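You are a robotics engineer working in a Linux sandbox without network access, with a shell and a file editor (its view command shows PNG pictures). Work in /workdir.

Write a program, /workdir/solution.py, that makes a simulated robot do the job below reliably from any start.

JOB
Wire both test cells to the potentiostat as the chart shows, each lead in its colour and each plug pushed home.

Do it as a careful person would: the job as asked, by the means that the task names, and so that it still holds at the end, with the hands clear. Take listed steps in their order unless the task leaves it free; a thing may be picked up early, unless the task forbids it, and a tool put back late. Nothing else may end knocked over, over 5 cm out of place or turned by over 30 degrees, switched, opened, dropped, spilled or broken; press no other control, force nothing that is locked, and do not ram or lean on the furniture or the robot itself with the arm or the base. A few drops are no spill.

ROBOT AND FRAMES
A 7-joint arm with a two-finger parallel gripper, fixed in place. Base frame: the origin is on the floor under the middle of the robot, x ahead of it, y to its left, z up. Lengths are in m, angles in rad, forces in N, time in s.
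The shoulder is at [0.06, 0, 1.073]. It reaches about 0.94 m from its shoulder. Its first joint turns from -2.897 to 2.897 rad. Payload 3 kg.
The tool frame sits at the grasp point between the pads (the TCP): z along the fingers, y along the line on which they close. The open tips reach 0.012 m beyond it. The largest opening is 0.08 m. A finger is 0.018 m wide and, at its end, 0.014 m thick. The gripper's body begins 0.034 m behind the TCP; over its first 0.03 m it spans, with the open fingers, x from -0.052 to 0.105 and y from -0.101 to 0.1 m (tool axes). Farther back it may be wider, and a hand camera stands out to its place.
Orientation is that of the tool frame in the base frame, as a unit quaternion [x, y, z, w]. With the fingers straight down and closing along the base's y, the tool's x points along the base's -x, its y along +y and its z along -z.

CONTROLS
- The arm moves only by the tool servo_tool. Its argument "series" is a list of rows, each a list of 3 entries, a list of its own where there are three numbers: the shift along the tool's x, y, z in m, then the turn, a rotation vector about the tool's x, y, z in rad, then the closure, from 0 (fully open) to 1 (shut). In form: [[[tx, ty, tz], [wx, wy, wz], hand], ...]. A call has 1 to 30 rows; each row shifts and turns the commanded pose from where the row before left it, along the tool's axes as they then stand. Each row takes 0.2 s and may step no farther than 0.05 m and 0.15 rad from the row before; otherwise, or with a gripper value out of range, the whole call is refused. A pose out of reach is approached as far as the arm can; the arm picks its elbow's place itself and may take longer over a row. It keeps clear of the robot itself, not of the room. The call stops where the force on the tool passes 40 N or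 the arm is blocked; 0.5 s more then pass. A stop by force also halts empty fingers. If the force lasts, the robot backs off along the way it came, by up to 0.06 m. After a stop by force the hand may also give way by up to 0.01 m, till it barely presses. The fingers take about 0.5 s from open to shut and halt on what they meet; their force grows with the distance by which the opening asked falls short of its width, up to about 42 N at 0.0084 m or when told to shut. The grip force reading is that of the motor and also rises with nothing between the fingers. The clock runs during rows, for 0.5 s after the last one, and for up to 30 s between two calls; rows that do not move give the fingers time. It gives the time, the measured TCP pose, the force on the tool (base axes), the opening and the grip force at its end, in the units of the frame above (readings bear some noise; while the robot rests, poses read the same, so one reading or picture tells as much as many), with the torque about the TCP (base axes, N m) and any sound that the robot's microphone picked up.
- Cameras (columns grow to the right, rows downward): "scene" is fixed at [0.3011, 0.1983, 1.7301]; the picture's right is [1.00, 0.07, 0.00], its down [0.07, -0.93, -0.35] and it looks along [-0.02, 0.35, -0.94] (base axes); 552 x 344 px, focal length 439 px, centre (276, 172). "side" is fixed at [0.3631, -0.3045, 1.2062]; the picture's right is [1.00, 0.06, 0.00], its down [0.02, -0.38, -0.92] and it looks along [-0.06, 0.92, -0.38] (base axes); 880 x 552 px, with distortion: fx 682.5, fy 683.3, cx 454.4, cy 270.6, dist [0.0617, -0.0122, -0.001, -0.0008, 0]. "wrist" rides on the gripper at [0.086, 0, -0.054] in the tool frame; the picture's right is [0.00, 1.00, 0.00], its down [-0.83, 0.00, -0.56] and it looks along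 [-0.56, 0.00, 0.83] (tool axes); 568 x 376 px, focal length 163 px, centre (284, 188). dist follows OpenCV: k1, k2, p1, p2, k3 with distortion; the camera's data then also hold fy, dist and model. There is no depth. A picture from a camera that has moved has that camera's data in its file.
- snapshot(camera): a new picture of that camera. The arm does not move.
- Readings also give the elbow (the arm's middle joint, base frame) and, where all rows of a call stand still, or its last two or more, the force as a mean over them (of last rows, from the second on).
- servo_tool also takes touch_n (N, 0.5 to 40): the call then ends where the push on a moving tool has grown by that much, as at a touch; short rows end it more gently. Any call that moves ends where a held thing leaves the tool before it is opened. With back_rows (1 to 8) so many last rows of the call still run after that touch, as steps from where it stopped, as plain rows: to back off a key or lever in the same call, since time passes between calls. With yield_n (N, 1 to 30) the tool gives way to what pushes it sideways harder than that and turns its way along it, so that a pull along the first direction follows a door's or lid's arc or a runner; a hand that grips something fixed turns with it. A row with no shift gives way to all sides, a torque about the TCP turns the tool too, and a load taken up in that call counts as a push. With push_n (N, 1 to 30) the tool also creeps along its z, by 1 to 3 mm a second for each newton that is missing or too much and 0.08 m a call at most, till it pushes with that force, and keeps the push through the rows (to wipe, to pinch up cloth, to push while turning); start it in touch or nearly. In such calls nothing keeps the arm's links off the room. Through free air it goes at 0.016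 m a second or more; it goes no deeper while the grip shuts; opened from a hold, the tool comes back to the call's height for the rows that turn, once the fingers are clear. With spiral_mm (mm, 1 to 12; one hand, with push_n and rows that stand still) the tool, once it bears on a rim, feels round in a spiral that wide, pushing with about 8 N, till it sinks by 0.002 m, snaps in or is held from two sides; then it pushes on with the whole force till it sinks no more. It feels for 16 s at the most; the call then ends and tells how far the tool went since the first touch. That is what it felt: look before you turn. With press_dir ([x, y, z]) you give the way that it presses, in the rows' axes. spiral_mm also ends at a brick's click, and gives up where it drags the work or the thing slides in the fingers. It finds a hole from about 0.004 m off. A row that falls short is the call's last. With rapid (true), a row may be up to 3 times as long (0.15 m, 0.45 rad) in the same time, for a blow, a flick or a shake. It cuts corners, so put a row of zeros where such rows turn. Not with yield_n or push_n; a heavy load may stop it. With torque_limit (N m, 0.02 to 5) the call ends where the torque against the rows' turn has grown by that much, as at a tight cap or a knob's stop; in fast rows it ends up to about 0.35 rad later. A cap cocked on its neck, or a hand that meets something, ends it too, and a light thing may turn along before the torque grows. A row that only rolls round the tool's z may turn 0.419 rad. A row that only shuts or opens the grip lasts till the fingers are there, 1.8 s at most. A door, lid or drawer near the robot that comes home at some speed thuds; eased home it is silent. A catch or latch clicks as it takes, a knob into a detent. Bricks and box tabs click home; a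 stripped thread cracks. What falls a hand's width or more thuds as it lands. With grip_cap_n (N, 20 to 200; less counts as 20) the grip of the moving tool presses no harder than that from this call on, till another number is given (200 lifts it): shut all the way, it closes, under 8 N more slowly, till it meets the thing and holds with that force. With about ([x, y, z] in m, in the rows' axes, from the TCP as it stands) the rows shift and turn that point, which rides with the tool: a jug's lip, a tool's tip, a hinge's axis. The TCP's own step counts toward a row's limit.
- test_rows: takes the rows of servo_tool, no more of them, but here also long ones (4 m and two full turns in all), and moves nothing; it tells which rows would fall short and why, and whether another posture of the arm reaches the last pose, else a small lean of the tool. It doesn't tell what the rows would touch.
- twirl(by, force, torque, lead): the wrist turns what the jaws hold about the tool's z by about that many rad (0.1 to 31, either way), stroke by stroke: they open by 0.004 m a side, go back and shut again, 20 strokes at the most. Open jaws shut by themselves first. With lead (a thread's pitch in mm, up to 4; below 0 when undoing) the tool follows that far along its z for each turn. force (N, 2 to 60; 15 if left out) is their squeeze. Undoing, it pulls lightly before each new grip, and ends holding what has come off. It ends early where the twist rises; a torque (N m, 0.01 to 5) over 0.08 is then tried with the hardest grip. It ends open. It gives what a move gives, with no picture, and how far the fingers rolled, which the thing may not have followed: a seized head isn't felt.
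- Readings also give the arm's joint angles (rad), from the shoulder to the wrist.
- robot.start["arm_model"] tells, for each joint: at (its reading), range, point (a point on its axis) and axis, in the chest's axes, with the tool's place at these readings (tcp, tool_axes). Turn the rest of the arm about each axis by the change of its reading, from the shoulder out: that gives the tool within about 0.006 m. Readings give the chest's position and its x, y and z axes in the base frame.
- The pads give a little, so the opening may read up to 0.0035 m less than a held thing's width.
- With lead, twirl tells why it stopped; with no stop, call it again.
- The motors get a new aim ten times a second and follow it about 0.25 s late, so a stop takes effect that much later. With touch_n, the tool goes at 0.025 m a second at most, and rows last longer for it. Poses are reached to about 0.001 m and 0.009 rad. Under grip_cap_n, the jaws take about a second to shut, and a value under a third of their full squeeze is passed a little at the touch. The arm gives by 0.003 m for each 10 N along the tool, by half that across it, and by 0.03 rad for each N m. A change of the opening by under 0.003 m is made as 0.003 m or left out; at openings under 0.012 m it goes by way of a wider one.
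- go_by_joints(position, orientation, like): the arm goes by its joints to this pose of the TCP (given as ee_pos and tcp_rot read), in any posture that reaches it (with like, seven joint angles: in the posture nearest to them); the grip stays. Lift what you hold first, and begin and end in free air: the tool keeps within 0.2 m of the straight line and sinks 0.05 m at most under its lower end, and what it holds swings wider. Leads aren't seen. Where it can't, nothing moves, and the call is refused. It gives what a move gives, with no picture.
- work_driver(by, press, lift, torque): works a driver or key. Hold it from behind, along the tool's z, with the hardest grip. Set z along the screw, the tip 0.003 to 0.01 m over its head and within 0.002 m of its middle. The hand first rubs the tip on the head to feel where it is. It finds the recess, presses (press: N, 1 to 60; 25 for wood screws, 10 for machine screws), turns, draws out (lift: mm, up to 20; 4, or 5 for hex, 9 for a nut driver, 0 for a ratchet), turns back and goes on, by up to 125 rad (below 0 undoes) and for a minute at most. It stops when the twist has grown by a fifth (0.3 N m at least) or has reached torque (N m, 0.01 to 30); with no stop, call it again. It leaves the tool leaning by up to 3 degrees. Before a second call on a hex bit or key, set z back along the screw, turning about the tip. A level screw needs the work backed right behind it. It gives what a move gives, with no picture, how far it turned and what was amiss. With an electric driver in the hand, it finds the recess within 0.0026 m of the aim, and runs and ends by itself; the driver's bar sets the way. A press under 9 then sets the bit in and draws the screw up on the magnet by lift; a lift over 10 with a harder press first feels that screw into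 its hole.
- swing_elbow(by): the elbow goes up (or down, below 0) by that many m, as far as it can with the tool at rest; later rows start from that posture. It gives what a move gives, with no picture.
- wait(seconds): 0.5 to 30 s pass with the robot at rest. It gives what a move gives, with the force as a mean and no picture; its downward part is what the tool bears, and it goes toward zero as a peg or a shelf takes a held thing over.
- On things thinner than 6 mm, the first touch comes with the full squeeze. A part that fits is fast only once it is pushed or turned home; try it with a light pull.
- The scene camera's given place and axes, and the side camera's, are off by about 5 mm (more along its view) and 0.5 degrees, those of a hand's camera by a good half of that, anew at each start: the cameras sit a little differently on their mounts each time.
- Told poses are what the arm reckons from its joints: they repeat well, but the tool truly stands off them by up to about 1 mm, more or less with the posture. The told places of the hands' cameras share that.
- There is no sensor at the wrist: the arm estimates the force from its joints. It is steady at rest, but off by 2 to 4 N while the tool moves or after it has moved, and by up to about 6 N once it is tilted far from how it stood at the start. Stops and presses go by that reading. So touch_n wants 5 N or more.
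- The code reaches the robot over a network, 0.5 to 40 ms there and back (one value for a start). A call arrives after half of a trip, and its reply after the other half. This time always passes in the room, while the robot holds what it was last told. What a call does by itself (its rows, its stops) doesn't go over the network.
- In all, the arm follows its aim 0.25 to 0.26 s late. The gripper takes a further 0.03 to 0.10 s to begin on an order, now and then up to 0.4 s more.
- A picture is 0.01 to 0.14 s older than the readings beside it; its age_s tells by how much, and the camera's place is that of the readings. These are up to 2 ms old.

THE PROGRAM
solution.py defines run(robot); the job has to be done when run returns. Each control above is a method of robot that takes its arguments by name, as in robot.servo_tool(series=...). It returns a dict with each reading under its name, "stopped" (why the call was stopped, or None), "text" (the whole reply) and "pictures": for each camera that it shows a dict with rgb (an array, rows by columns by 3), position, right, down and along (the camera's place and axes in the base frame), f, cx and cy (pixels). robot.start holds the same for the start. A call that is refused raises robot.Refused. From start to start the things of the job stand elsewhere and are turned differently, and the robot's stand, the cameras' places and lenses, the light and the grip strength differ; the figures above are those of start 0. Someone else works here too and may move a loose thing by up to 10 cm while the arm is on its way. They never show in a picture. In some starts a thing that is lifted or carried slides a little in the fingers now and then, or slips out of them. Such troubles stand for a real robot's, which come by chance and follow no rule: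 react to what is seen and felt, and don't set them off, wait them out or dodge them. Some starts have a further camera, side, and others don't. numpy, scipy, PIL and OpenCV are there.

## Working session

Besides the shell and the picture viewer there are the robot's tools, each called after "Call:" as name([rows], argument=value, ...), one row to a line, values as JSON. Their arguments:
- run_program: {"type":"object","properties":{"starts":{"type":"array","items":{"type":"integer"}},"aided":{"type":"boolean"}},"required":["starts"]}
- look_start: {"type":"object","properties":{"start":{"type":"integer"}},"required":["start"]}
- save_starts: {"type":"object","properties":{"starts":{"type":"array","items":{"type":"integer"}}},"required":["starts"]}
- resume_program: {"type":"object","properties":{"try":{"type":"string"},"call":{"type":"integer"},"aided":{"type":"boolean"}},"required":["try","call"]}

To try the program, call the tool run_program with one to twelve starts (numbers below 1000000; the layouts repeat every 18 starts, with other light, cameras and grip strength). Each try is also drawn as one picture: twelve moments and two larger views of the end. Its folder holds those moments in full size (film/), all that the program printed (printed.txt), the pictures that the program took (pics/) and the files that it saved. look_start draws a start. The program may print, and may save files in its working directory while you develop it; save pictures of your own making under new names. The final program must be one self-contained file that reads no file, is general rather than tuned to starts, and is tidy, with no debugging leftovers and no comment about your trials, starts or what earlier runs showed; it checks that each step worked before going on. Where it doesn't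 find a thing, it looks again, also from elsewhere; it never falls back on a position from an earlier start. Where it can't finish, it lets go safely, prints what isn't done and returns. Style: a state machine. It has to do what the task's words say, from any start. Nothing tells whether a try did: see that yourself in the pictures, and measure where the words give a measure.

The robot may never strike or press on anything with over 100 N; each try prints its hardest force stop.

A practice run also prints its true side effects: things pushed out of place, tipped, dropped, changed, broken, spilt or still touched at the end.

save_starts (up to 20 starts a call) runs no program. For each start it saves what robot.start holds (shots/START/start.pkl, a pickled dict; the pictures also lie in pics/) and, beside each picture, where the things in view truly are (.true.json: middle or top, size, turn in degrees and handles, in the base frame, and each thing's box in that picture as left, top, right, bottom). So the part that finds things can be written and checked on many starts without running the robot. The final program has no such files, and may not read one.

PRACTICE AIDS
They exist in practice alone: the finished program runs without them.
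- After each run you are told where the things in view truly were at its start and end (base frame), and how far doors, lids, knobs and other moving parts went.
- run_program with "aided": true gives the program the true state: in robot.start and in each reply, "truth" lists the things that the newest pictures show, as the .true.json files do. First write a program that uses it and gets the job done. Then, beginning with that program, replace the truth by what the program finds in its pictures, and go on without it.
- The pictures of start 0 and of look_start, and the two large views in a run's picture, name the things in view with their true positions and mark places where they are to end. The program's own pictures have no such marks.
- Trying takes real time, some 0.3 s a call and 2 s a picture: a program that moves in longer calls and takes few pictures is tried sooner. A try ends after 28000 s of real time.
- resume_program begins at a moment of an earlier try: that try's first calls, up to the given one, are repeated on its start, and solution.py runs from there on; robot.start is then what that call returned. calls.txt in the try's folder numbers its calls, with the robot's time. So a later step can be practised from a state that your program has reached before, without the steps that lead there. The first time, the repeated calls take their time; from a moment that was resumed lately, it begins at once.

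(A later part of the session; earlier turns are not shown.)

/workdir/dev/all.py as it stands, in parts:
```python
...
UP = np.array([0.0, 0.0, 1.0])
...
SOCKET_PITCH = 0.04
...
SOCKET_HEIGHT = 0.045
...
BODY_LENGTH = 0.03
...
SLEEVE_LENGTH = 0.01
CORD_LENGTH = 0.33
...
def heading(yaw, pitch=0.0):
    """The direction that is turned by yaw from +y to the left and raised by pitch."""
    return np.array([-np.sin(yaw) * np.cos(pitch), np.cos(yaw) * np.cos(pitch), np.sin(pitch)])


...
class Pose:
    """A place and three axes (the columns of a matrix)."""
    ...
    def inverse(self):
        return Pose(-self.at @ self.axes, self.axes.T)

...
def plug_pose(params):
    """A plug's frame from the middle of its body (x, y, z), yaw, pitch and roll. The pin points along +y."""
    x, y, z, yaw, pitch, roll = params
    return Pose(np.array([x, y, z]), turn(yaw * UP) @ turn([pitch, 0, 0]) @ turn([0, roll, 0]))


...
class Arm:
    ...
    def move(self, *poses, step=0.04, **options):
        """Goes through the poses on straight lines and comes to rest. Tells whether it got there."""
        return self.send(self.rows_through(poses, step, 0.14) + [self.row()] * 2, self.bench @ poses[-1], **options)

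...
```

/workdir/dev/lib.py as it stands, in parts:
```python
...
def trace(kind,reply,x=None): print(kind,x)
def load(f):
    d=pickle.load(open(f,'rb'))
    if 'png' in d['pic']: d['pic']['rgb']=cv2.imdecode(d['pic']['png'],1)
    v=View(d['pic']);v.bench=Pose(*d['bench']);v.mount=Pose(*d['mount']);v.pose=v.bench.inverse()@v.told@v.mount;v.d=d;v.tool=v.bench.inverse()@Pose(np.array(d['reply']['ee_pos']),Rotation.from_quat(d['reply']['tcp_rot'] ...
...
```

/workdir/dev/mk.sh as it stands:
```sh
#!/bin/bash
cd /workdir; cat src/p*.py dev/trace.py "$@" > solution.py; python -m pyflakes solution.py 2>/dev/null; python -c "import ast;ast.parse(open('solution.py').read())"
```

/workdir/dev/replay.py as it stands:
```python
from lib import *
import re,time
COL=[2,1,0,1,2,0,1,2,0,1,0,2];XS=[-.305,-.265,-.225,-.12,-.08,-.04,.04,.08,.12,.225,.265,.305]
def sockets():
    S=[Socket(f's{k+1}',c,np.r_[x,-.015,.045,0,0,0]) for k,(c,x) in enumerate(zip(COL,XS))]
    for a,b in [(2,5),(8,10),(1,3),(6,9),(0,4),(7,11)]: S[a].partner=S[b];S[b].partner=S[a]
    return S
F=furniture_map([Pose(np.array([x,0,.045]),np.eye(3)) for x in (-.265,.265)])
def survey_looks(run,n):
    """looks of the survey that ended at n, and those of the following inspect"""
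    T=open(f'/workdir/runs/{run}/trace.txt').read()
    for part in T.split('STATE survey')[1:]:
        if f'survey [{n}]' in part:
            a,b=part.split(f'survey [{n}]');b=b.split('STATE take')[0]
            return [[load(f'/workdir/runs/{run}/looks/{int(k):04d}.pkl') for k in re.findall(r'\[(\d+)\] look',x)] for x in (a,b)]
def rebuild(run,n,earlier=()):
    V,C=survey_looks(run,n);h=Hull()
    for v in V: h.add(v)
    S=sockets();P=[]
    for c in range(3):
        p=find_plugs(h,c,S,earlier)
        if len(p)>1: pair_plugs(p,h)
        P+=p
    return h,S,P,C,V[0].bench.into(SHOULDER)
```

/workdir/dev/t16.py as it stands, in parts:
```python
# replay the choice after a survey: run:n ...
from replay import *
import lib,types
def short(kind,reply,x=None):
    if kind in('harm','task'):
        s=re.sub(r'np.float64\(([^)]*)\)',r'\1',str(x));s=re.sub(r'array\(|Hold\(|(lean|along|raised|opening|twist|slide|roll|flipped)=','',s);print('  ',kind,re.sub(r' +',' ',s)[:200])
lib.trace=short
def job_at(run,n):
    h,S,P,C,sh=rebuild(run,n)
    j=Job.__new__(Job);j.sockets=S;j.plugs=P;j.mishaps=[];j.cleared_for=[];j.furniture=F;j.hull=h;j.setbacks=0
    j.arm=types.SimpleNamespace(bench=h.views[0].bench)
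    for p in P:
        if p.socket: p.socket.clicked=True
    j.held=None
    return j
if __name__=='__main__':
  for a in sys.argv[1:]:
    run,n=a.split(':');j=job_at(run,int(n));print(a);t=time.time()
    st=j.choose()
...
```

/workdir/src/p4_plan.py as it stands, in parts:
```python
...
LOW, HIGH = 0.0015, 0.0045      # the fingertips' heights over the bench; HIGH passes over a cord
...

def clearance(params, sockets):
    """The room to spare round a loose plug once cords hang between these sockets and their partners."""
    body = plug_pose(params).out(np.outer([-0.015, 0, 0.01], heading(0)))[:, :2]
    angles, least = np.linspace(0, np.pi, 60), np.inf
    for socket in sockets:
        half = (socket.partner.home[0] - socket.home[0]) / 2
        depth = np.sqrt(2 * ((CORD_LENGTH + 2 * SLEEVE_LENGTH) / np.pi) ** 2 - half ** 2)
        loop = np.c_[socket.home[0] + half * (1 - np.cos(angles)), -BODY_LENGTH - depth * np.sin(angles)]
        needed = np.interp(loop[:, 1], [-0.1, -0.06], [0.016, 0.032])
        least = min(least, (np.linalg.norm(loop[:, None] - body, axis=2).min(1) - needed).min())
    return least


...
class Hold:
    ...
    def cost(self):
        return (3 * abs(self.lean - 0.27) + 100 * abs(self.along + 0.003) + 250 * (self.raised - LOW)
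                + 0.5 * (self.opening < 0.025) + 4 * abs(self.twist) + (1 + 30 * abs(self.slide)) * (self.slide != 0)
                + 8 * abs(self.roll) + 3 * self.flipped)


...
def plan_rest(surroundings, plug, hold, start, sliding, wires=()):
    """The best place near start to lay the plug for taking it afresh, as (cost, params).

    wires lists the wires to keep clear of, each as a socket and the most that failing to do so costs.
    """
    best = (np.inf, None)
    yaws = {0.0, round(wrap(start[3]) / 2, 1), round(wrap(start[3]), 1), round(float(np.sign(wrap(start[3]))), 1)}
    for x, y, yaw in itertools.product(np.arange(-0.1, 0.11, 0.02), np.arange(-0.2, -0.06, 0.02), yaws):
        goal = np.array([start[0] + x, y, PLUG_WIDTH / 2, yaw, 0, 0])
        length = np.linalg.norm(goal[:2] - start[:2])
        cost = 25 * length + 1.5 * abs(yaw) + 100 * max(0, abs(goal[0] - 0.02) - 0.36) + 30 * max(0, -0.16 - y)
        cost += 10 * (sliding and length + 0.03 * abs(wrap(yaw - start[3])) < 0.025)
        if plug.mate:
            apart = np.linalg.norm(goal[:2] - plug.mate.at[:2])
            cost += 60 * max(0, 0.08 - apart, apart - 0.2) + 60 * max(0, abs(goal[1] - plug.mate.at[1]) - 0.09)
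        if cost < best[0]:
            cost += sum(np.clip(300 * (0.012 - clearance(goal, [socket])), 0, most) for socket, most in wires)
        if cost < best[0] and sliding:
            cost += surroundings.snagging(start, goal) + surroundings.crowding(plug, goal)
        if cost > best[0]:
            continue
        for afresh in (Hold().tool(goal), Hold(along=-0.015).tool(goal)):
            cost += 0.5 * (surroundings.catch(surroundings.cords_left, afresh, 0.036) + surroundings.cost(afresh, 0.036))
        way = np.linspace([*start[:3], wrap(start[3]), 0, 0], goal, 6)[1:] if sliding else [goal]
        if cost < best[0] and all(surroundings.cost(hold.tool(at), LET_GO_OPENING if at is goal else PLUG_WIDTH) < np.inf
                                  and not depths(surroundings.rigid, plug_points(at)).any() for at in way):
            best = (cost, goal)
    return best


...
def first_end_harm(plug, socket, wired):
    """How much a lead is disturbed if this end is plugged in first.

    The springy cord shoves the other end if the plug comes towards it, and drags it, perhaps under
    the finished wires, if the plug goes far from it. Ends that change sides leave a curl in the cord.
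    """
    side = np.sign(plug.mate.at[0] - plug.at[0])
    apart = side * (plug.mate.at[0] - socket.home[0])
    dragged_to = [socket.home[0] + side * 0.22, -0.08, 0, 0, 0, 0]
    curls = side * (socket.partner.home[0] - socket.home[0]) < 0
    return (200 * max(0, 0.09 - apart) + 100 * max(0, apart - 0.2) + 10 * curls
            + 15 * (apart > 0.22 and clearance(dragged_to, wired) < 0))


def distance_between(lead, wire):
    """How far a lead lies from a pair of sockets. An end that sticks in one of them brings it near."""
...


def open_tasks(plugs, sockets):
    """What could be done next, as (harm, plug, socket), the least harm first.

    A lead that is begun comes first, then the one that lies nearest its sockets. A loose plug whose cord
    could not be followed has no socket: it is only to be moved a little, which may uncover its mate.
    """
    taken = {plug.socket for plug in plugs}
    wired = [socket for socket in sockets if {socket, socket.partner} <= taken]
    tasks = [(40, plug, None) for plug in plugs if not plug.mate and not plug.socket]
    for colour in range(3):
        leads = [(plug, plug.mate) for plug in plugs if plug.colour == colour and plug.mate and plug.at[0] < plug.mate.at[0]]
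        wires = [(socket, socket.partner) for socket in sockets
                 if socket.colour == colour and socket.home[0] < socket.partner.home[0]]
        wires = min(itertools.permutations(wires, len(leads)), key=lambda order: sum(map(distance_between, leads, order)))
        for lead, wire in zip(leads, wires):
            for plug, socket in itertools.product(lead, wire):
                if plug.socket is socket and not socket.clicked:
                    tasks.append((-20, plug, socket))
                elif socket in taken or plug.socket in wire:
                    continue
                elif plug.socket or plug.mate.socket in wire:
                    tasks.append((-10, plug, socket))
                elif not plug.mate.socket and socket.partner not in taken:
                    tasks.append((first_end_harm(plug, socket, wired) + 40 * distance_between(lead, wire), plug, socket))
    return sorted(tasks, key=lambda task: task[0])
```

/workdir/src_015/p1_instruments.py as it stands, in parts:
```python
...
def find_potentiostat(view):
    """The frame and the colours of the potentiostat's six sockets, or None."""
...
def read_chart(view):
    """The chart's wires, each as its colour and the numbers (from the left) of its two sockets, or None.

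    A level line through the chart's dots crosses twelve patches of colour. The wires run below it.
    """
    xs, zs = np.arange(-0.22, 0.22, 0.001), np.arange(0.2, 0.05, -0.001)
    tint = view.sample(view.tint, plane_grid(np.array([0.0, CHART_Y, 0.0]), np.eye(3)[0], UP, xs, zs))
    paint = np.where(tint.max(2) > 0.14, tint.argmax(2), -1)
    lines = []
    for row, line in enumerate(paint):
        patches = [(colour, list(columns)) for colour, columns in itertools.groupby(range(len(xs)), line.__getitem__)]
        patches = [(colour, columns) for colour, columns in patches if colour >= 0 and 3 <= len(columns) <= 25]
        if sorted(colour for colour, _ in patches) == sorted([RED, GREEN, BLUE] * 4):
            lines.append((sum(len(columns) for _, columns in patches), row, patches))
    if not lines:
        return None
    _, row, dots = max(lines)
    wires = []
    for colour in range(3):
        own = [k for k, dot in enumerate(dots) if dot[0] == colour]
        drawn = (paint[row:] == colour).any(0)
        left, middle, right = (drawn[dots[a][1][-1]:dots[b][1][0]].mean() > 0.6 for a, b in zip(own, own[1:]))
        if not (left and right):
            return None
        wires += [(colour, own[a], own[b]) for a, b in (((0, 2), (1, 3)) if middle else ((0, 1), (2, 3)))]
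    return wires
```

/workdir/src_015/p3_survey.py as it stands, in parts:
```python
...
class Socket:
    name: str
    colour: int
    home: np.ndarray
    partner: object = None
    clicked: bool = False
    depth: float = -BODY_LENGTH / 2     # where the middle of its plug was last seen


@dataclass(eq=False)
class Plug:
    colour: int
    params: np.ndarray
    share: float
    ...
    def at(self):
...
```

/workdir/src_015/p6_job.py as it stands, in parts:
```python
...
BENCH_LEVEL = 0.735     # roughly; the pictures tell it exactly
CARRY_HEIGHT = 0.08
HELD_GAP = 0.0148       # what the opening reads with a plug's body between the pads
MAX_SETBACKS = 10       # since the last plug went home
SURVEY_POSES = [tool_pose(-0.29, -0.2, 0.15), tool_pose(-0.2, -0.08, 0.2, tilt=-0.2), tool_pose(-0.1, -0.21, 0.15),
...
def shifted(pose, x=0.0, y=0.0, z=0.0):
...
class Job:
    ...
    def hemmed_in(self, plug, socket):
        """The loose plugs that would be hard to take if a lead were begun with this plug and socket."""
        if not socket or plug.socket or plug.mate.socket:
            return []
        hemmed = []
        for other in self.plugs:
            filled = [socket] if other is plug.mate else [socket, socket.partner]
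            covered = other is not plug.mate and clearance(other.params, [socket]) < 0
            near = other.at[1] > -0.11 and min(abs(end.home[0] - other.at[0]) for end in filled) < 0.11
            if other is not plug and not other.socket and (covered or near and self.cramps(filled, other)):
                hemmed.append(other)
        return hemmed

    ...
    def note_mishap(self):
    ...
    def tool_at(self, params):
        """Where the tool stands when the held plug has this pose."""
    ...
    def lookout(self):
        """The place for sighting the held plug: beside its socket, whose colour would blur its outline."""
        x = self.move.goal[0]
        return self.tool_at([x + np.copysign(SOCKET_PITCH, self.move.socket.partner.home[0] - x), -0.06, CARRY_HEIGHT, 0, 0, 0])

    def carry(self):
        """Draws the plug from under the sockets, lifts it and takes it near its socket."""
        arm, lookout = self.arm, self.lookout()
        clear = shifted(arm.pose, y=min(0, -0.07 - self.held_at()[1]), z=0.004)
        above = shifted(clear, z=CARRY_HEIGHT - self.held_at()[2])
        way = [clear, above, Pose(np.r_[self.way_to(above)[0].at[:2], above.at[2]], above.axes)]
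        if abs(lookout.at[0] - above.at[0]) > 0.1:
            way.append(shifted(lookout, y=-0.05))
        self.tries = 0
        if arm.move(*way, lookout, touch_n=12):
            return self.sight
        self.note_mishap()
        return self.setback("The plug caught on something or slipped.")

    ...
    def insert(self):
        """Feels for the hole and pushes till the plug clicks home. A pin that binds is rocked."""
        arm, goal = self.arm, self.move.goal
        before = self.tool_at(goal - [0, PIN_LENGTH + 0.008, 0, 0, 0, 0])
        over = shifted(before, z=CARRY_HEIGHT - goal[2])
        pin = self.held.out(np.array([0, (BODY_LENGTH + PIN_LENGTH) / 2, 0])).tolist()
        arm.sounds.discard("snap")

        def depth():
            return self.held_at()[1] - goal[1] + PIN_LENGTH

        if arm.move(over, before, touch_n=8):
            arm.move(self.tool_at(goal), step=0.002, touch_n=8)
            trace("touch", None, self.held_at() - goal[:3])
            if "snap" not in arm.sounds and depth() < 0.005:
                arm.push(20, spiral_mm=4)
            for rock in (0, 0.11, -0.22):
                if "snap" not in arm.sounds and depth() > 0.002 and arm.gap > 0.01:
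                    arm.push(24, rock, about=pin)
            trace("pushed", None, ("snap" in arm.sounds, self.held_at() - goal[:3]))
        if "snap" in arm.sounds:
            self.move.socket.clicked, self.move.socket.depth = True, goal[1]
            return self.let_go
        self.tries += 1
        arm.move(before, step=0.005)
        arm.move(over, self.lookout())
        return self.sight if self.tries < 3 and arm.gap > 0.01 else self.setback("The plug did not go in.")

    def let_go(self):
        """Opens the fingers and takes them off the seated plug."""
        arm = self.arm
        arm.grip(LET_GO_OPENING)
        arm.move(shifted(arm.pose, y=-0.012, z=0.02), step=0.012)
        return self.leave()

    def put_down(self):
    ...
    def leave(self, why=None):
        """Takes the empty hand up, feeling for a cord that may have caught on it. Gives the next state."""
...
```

View /workdir/dev/a.png

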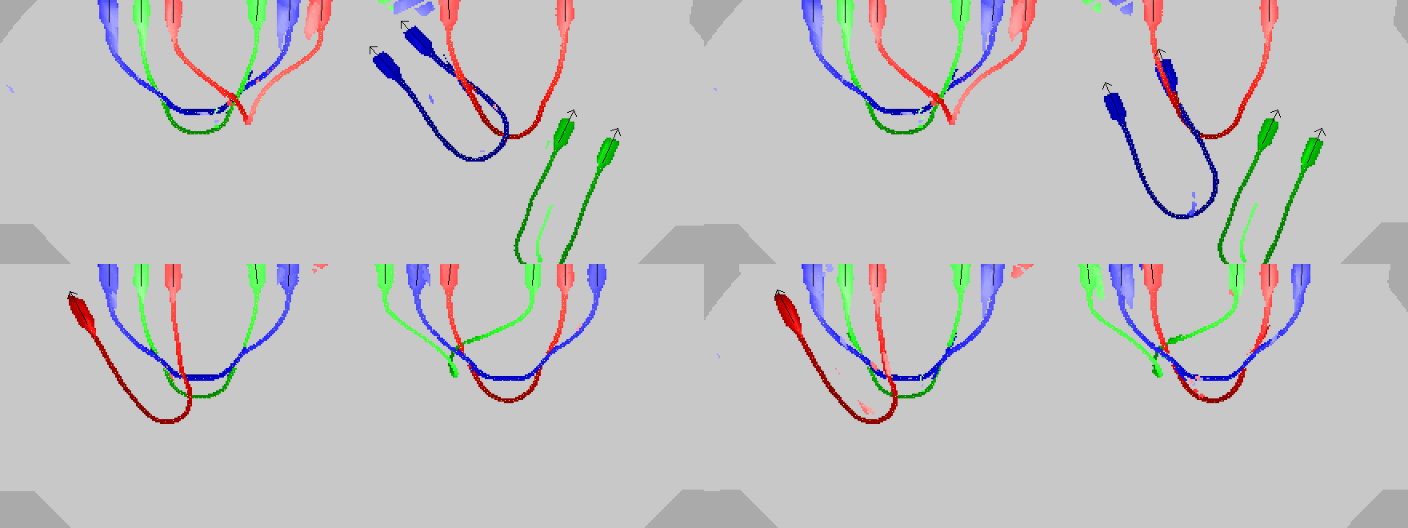

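```bash
cd /workdir && python - <<'EOF'
def sub(path, old, new, count=1):
    s=open(path).read()
    assert s.count(old)==1, (s.count(old), old)
    open(path,'w').write(s.replace(old,new))
I='src/p1_instruments.py'
sub(I,'''        drawn = (paint[row:] == colour).any(0)
        left, middle, right = (drawn[dots[a][1][-1]:dots[b][1][0]].mean() > 0.6 for a, b in zip(own, own[1:]))
        if not (left and right):
            return None
        wires += [(colour, own[a], own[b]) for a, b in (((0, 2), (1, 3)) if middle else ((0, 1), (2, 3)))]
''','''        below = tint[row:, :, colour]
        left, middle, right = (np.median(below[:, dots[a][1][-1]:dots[b][1][0]].max(0)) for a, b in zip(own, own[1:]))
        trace("chart", None, np.round([left, middle, right], 3))
        if min(left, right) < 0.06:
            return None
        crossed = middle > 0.6 * min(left, right)
        wires += [(colour, own[a], own[b]) for a, b in (((0, 2), (1, 3)) if crossed else ((0, 1), (2, 3)))]
''')
P='src/p4_plan.py'
sub(P,'''def clearance(params, sockets):
    """The room to spare round a loose plug once cords hang between these sockets and their partners."""
    body = plug_pose(params).out(np.outer([-0.015, 0, 0.01], heading(0)))[:, :2]
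    angles, least = np.linspace(0, np.pi, 60), np.inf
    for socket in sockets:
        half = (socket.partner.home[0] - socket.home[0]) / 2
        depth = np.sqrt(2 * ((CORD_LENGTH + 2 * SLEEVE_LENGTH) / np.pi) ** 2 - half ** 2)
        loop = np.c_[socket.home[0] + half * (1 - np.cos(angles)), -BODY_LENGTH - depth * np.sin(angles)]
        needed = np.interp(loop[:, 1], [-0.1, -0.06], [0.016, 0.032])
        least = min(least, (np.linalg.norm(loop[:, None] - body, axis=2).min(1) - needed).min())
    return least
''','''def clearance(params, socket):
    """The room to spare round a loose plug outside the loop of cord that will hang from a socket."""
    body = plug_pose(params).out(np.outer([-0.015, 0, 0.01], heading(0)))[:, :2]
    half = (socket.partner.home[0] - socket.home[0]) / 2
    middle = np.array([socket.home[0] + half, -BODY_LENGTH])
    radii = np.array([half, np.sqrt(2 * ((CORD_LENGTH + 2 * SLEEVE_LENGTH) / np.pi) ** 2 - half ** 2)])
    angles = np.linspace(np.pi, 2 * np.pi, 60)
    loop = middle + radii * np.c_[np.cos(angles), np.sin(angles)]
    apart = np.linalg.norm(loop[:, None] - body, axis=2).min(1)
    if np.linalg.norm((body[1] - middle) / radii) < 1:
        return -apart.min() - 0.016
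    return (apart - np.interp(loop[:, 1], [-0.1, -0.06], [0.016, 0.032])).min()
''')
sub(P,'clearance(goal, [socket])','clearance(goal, socket)')
sub(P,'''            + 15 * (apart > 0.22 and clearance(dragged_to, wired) < 0))''','''            + 15 * (apart > 0.22 and any(clearance(dragged_to, other) < 0 for other in wired)))''')
sub(P,'np.arange(-0.2, -0.06, 0.02)','np.arange(-0.2, -0.07, 0.02)')
sub(P,'''        return (3 * abs(self.lean - 0.27) + 100 * abs(self.along + 0.003) + 250 * (self.raised - LOW)
                + 0.5 * (self.opening < 0.025) + 4 * abs(self.twist) + (1 + 30 * abs(self.slide)) * (self.slide != 0)
                + 8 * abs(self.roll) + 3 * self.flipped)
''','''        squeezed_out = self.twist ** 2 * np.clip(-0.005 - self.along, 0, 0.006)
        return (3 * abs(self.lean - 0.27) + 100 * abs(self.along + 0.003) + 250 * (self.raised - LOW)
                + 0.5 * (self.opening < 0.025) + 4 * abs(self.twist) + (1 + 30 * abs(self.slide)) * (self.slide != 0)
                + 8 * abs(self.roll) + 3 * self.flipped + 3000 * squeezed_out)
''')
sub(P,'''def open_tasks(plugs, sockets):''','''def assign_wires(plugs, sockets):
    """Gives each lead the wire of its colour that lies nearest, as a list of (two plugs, two sockets)."""
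    assigned = []
    for colour in range(3):
        leads = [(plug, plug.mate) for plug in plugs if plug.colour == colour and plug.mate and plug.at[0] < plug.mate.at[0]]
        wires = [(socket, socket.partner) for socket in sockets
                 if socket.colour == colour and socket.home[0] < socket.partner.home[0]]
        orders = itertools.permutations(wires, len(leads))
        assigned += zip(leads, min(orders, key=lambda order: sum(map(distance_between, leads, order))))
    return assigned


def find_tangle(plug, socket, plugs, sockets):
    """Where a lead that is not yet begun may be hooked into one that belongs to the other cell, or None."""
    if plug.cord is None or plug.mate.socket:
        return None
    for lead, wire in assign_wires(plugs, sockets):
        if plug not in lead and lead[0].cord is not None and wire[0].home[0] * socket.home[0] < 0:
            touching = cKDTree(lead[0].cord).query(plug.cord)[0] < 0.006
            if touching.any():
                return plug.cord[touching].mean(0)
    return None


def open_tasks(plugs, sockets):''')
s=open(P).read()
a=s.index('    for colour in range(3):\n        leads = [(plug, plug.mate)', s.index('def open_tasks'))
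s=s[:a]+'''    for lead, wire in assign_wires(plugs, sockets):
        for plug, socket in itertools.product(lead, wire):
            if plug.socket is socket and not socket.clicked:
                tasks.append((-20, plug, socket))
            elif socket in taken or plug.socket in wire:
                continue
            elif plug.socket or plug.mate.socket in wire:
                tasks.append((-10, plug, socket))
            elif not plug.mate.socket and socket.partner not in taken:
                tasks.append((first_end_harm(plug, socket, wired) + 40 * distance_between(lead, wire), plug, socket))
    return sorted(tasks, key=lambda task: task[0])
'''
open(P,'w').write(s)

J='src/p6_job.py'
sub(J,'clearance(other.params, [socket]) < 0','clearance(other.params, socket) < 0')
sub(J,'''CARRY_HEIGHT = 0.08
''','''CARRY_HEIGHT = 0.08
HANGING_HEIGHT = 0.42   # a lead that is held this high by one end hangs free
''')
sub(J,'''        """Draws the plug from under the sockets, lifts it and takes it near its socket."""
        arm, lookout = self.arm, self.lookout()
''','''        """Draws the plug from under the sockets, lifts it and takes it near its socket.

        A lead that may be hooked into another is lifted till it has slid out, and is laid down afresh.
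        """
        arm, socket, lookout = self.arm, self.move.socket, self.lookout()
''')
sub(J,'''        if abs(lookout.at[0] - above.at[0]) > 0.1:
''','''        tangle = find_tangle(self.move.plug, socket, self.plugs, self.sockets)
        trace("tangle", None, tangle)
        if tangle is not None:
            x, y = tangle[0], np.clip(tangle[1] + 0.05, -0.2, -0.1)
            places = [(x, y, 0.28), (x, y, HANGING_HEIGHT), (socket.home[0] + 0.2 * socket.inward, -0.13, HANGING_HEIGHT)]
            way += [self.tool_at([*place, 0, 0, 0]) for place in places]
        if abs(lookout.at[0] - way[-1].at[0]) > 0.1:
''')
sub(J,'''        x = self.move.goal[0]
        return self.tool_at([x + np.copysign(SOCKET_PITCH, self.move.socket.partner.home[0] - x), -0.06, CARRY_HEIGHT, 0, 0, 0])
''','''        return self.tool_at([self.move.goal[0] + SOCKET_PITCH * self.move.socket.inward, -0.06, CARRY_HEIGHT, 0, 0, 0])
''')
sub(J,'for rock in (0, 0.11, -0.22):','for rock in (0, 0.11, -0.22, 0.11):')
sub(J,'''            return self.let_go
        self.tries += 1
''','''            return self.let_go
        if depth() > 0.008:
            self.note_mishap()
            return self.let_go
        self.tries += 1
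''')
sub(J,'''        """Opens the fingers and takes them off the seated plug."""
''','''        """Opens the fingers and takes them off the plug in its socket."""
''')
sub(J,'''        arm.move(shifted(arm.pose, y=-0.012, z=0.02), step=0.012)
        return self.leave()
''','''        arm.move(shifted(arm.pose, y=-0.012, z=0.02), step=0.012)
        return self.leave(None if self.move.socket.clicked else "The plug stuck before it was home.")
''')
sub('src/p3_survey.py','''    depth: float = -BODY_LENGTH / 2     # where the middle of its plug was last seen
''','''    depth: float = -BODY_LENGTH / 2     # where the middle of its plug was last seen

    @property
    def inward(self):
        """The way along x in which its partner lies."""
        return np.sign(self.partner.home[0] - self.home[0])
''')
EOF
cat > dev/t23.py <<'EOF'
from lib import *
import lib
out=[]
def tr(kind,reply,x=None):
    if kind=='chart': out.append(x)
lib.trace=tr
for run in sorted(glob.glob('/workdir/runs/01[0456]_start*')):
    res=[]
    for f in sorted(glob.glob(run+'/looks/*.pkl'))[:(3 if 'start30' in run else 1)]:
        v=load(f);fr=find_potentiostat(v)
        if not fr: res.append('nopot');continue
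        v.pose=Pose(fr[0].at-SOCKET_HEIGHT*UP,fr[0].axes).inverse()@v.pose;out.clear()
        w=read_chart(v);o=np.array(out)
        res.append(f"{w==[(0,2,5),(0,8,10),(1,1,3),(1,6,9),(2,0,4),(2,7,11)]} {o[:,[0,2]].min() if len(o) else None} {o[:,1].max() if len(o) else None}")
    print(run[-11:],res)
EOF
cd dev; python t23.py | paste - - | cut -c1-200
```

```text
/010_start0 ['True 0.35100001096725464 0.028999999165534973']	/010_start2 ['True 0.18799999356269836 0.026000000536441803']
/010_start5 ['True 0.25600001215934753 0.032999999821186066']	/010_start6 ['True 0.29499998688697815 0.028999999165534973']
/010_start7 ['True 0.1940000057220459 0.02800000086426735']	/010_start8 ['True 0.20900000631809235 0.03500000014901161']
/014_start1 ['True 0.2329999953508377 0.027000000700354576']	014_start10 ['nopot']
014_start11 ['True 0.2590000033378601 0.024000000208616257']	014_start12 ['True 0.257999986410141 0.02500000037252903']
014_start13 ['True 0.24699999392032623 0.03099999949336052']	014_start14 ['True 0.2709999978542328 0.029999999329447746']
014_start15 ['True 0.14900000393390656 0.028999999165534973']	014_start16 ['True 0.25999999046325684 0.026000000536441803']
014_start17 ['True 0.2590000033378601 0.028999999165534973']	/014_start3 ['True 0.125 0.02500000037252903']
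/014_start4 ['True 0.31200000643730164 0.03500000014901161']	/014_start9 ['True 0.36000001430511475 0.039000000804662704']
015_start18 ['True 0.1860000044107437 0.02500000037252903']	015_start20 ['True 0.367000013589859 0.03099999949336052']
015_start21 ['True 0.2329999953508377 0.026000000536441803']	015_start22 ['True 0.36500000953674316 0.02500000037252903']
015_start26 ['True 0.20200000703334808 0.03400000184774399']	015_start27 ['True 0.18299999833106995 0.026000000536441803']
015_start28 ['True 0.257999986410141 0.023000000044703484']	015_start30 ['True 0.13500000536441803 0.028999999165534973', 'True 0.07699999958276749 0.01899999938905239', 'False None None']
015_start31 ['True 0.29100000858306885 0.023000000044703484']	015_start32 ['True 0.36399999260902405 0.03200000151991844']
015_start33 ['True 0.3529999852180481 0.03099999949336052']	015_start50 ['True 0.3089999854564667 0.03200000151991844']
016_start14 ['True 0.2680000066757202 0.02500000037252903']	016_start32 ['True 0.3630000054836273 0.03200000151991844']
016_start50 ['True 0.3089999854564667 0.03200000151991844']	016_start68 ['True 0.24899999797344208 0.03200000151991844']
```

```bash
cd /workdir && dev/mk.sh && cp -r src src_017 && cd dev && python t16.py 015_start50:260 015_start20:162 015_start30:350 2>&1 | cut -c1-200; cat > t24.py <<'EOF'
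from t16 import *
for k in range(18):
    run=os.path.basename(sorted(glob.glob(f'/workdir/runs/01[04]_start{k}'))[-1]);n=int(sorted(os.listdir(f'/workdir/runs/{run}/maps'))[0][:4])
    j=job_at(run,n)
    print(run,[(l[0].colour,np.round(t,2)) for l,w in assign_wires(j.plugs,j.sockets) if (t:=find_tangle(l[0],w[0],j.plugs,j.sockets)) is not None])
EOF
python t24.py
```

```text
015_start50:260
   harm (12.9, 0)
   task ([ 0.0972, -0.1124, 0.008 , -0.3625, 0.0032, -0.0002]), 's12', (1.16, 0.15, -0.003, 0.0015, 0.03, 0, 0.0, 0.0, False), [ 0.305, -0.015, 0.045, 0. , 0. , 0. ]), False))
  chosen 2 [ 0.0972 -0.1124  0.008 ] s12
  -> 2 [ 0.0972 -0.1124  0.008 ] s12 0.5s
015_start20:162
   harm (3.2, 1)
   task ([-0.2238, -0.122 , 0.0072, -0.3049, -0.0296, 0. ]), 's2', (0.86, 0.25, -0.007, 0.0015, 0.03, 0, 0.0, 0.0, False), [-0.265, -0.015, 0.045, 0. , 0. , 0. ]), False))
   harm (3.2, 1)
   task ([-0.1702, -0.1349, 0.0077, -0.3609, -0.0062, 0.0004]), 's4', (1.34, 0.25, -0.007, 0.0015, 0.03, 0, 0.0, 0.0, False), [-0.12 , -0.015, 0.045, 0. , 0. , 0. ]), False))
   harm (7.3, 2)
   harm (7.3, 2)
  chosen 1 [-0.2238 -0.122   0.0072] s2
   task ([-0.1127, -0.0839, 0.0078, 0.3401, -0.014 , 0.0003]), None, (3.66, 0.25, -0.003, 0.0015, 0.03, 0, 0.0, 0, False), [-0.0927, -0.14 , 0.008 , 0. , 0. , 0. ]), False))
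  -> 2 [-0.1127 -0.0839  0.0078] None 3.3s
015_start30:350
   harm (17.5, 0)
   task ([-0.293 , -0.1363, 0.008 , -0.4698, -0.03 , 0.0007]), 's3', (6.44, 0.35, -0.003, 0.0015, 0.03, 0, 0.02, 0.0, False), [-0.225, -0.015, 0.045, 0. , 0. , 0. ]), False))
  chosen 0 [-0.293  -0.1363  0.008 ] s3
  -> 0 [-0.293  -0.1363  0.008 ] s3 0.5s
010_start0 []
014_start1 []
010_start2 [(2, array([-0.02, -0.21])), (2, array([-0.02, -0.21]))]
014_start3 []
014_start4 []
010_start5 []
010_start6 []
010_start7 []
010_start8 []
014_start9 []
014_start10 [(2, array([-0.  , -0.18])), (2, array([ 0.  , -0.18]))]
014_start11 []
014_start12 []
014_start13 []
014_start14 [(2, array([-0.  , -0.19])), (2, array([-0.  , -0.19]))]
014_start15 []
014_start16 []
014_start17 []
```

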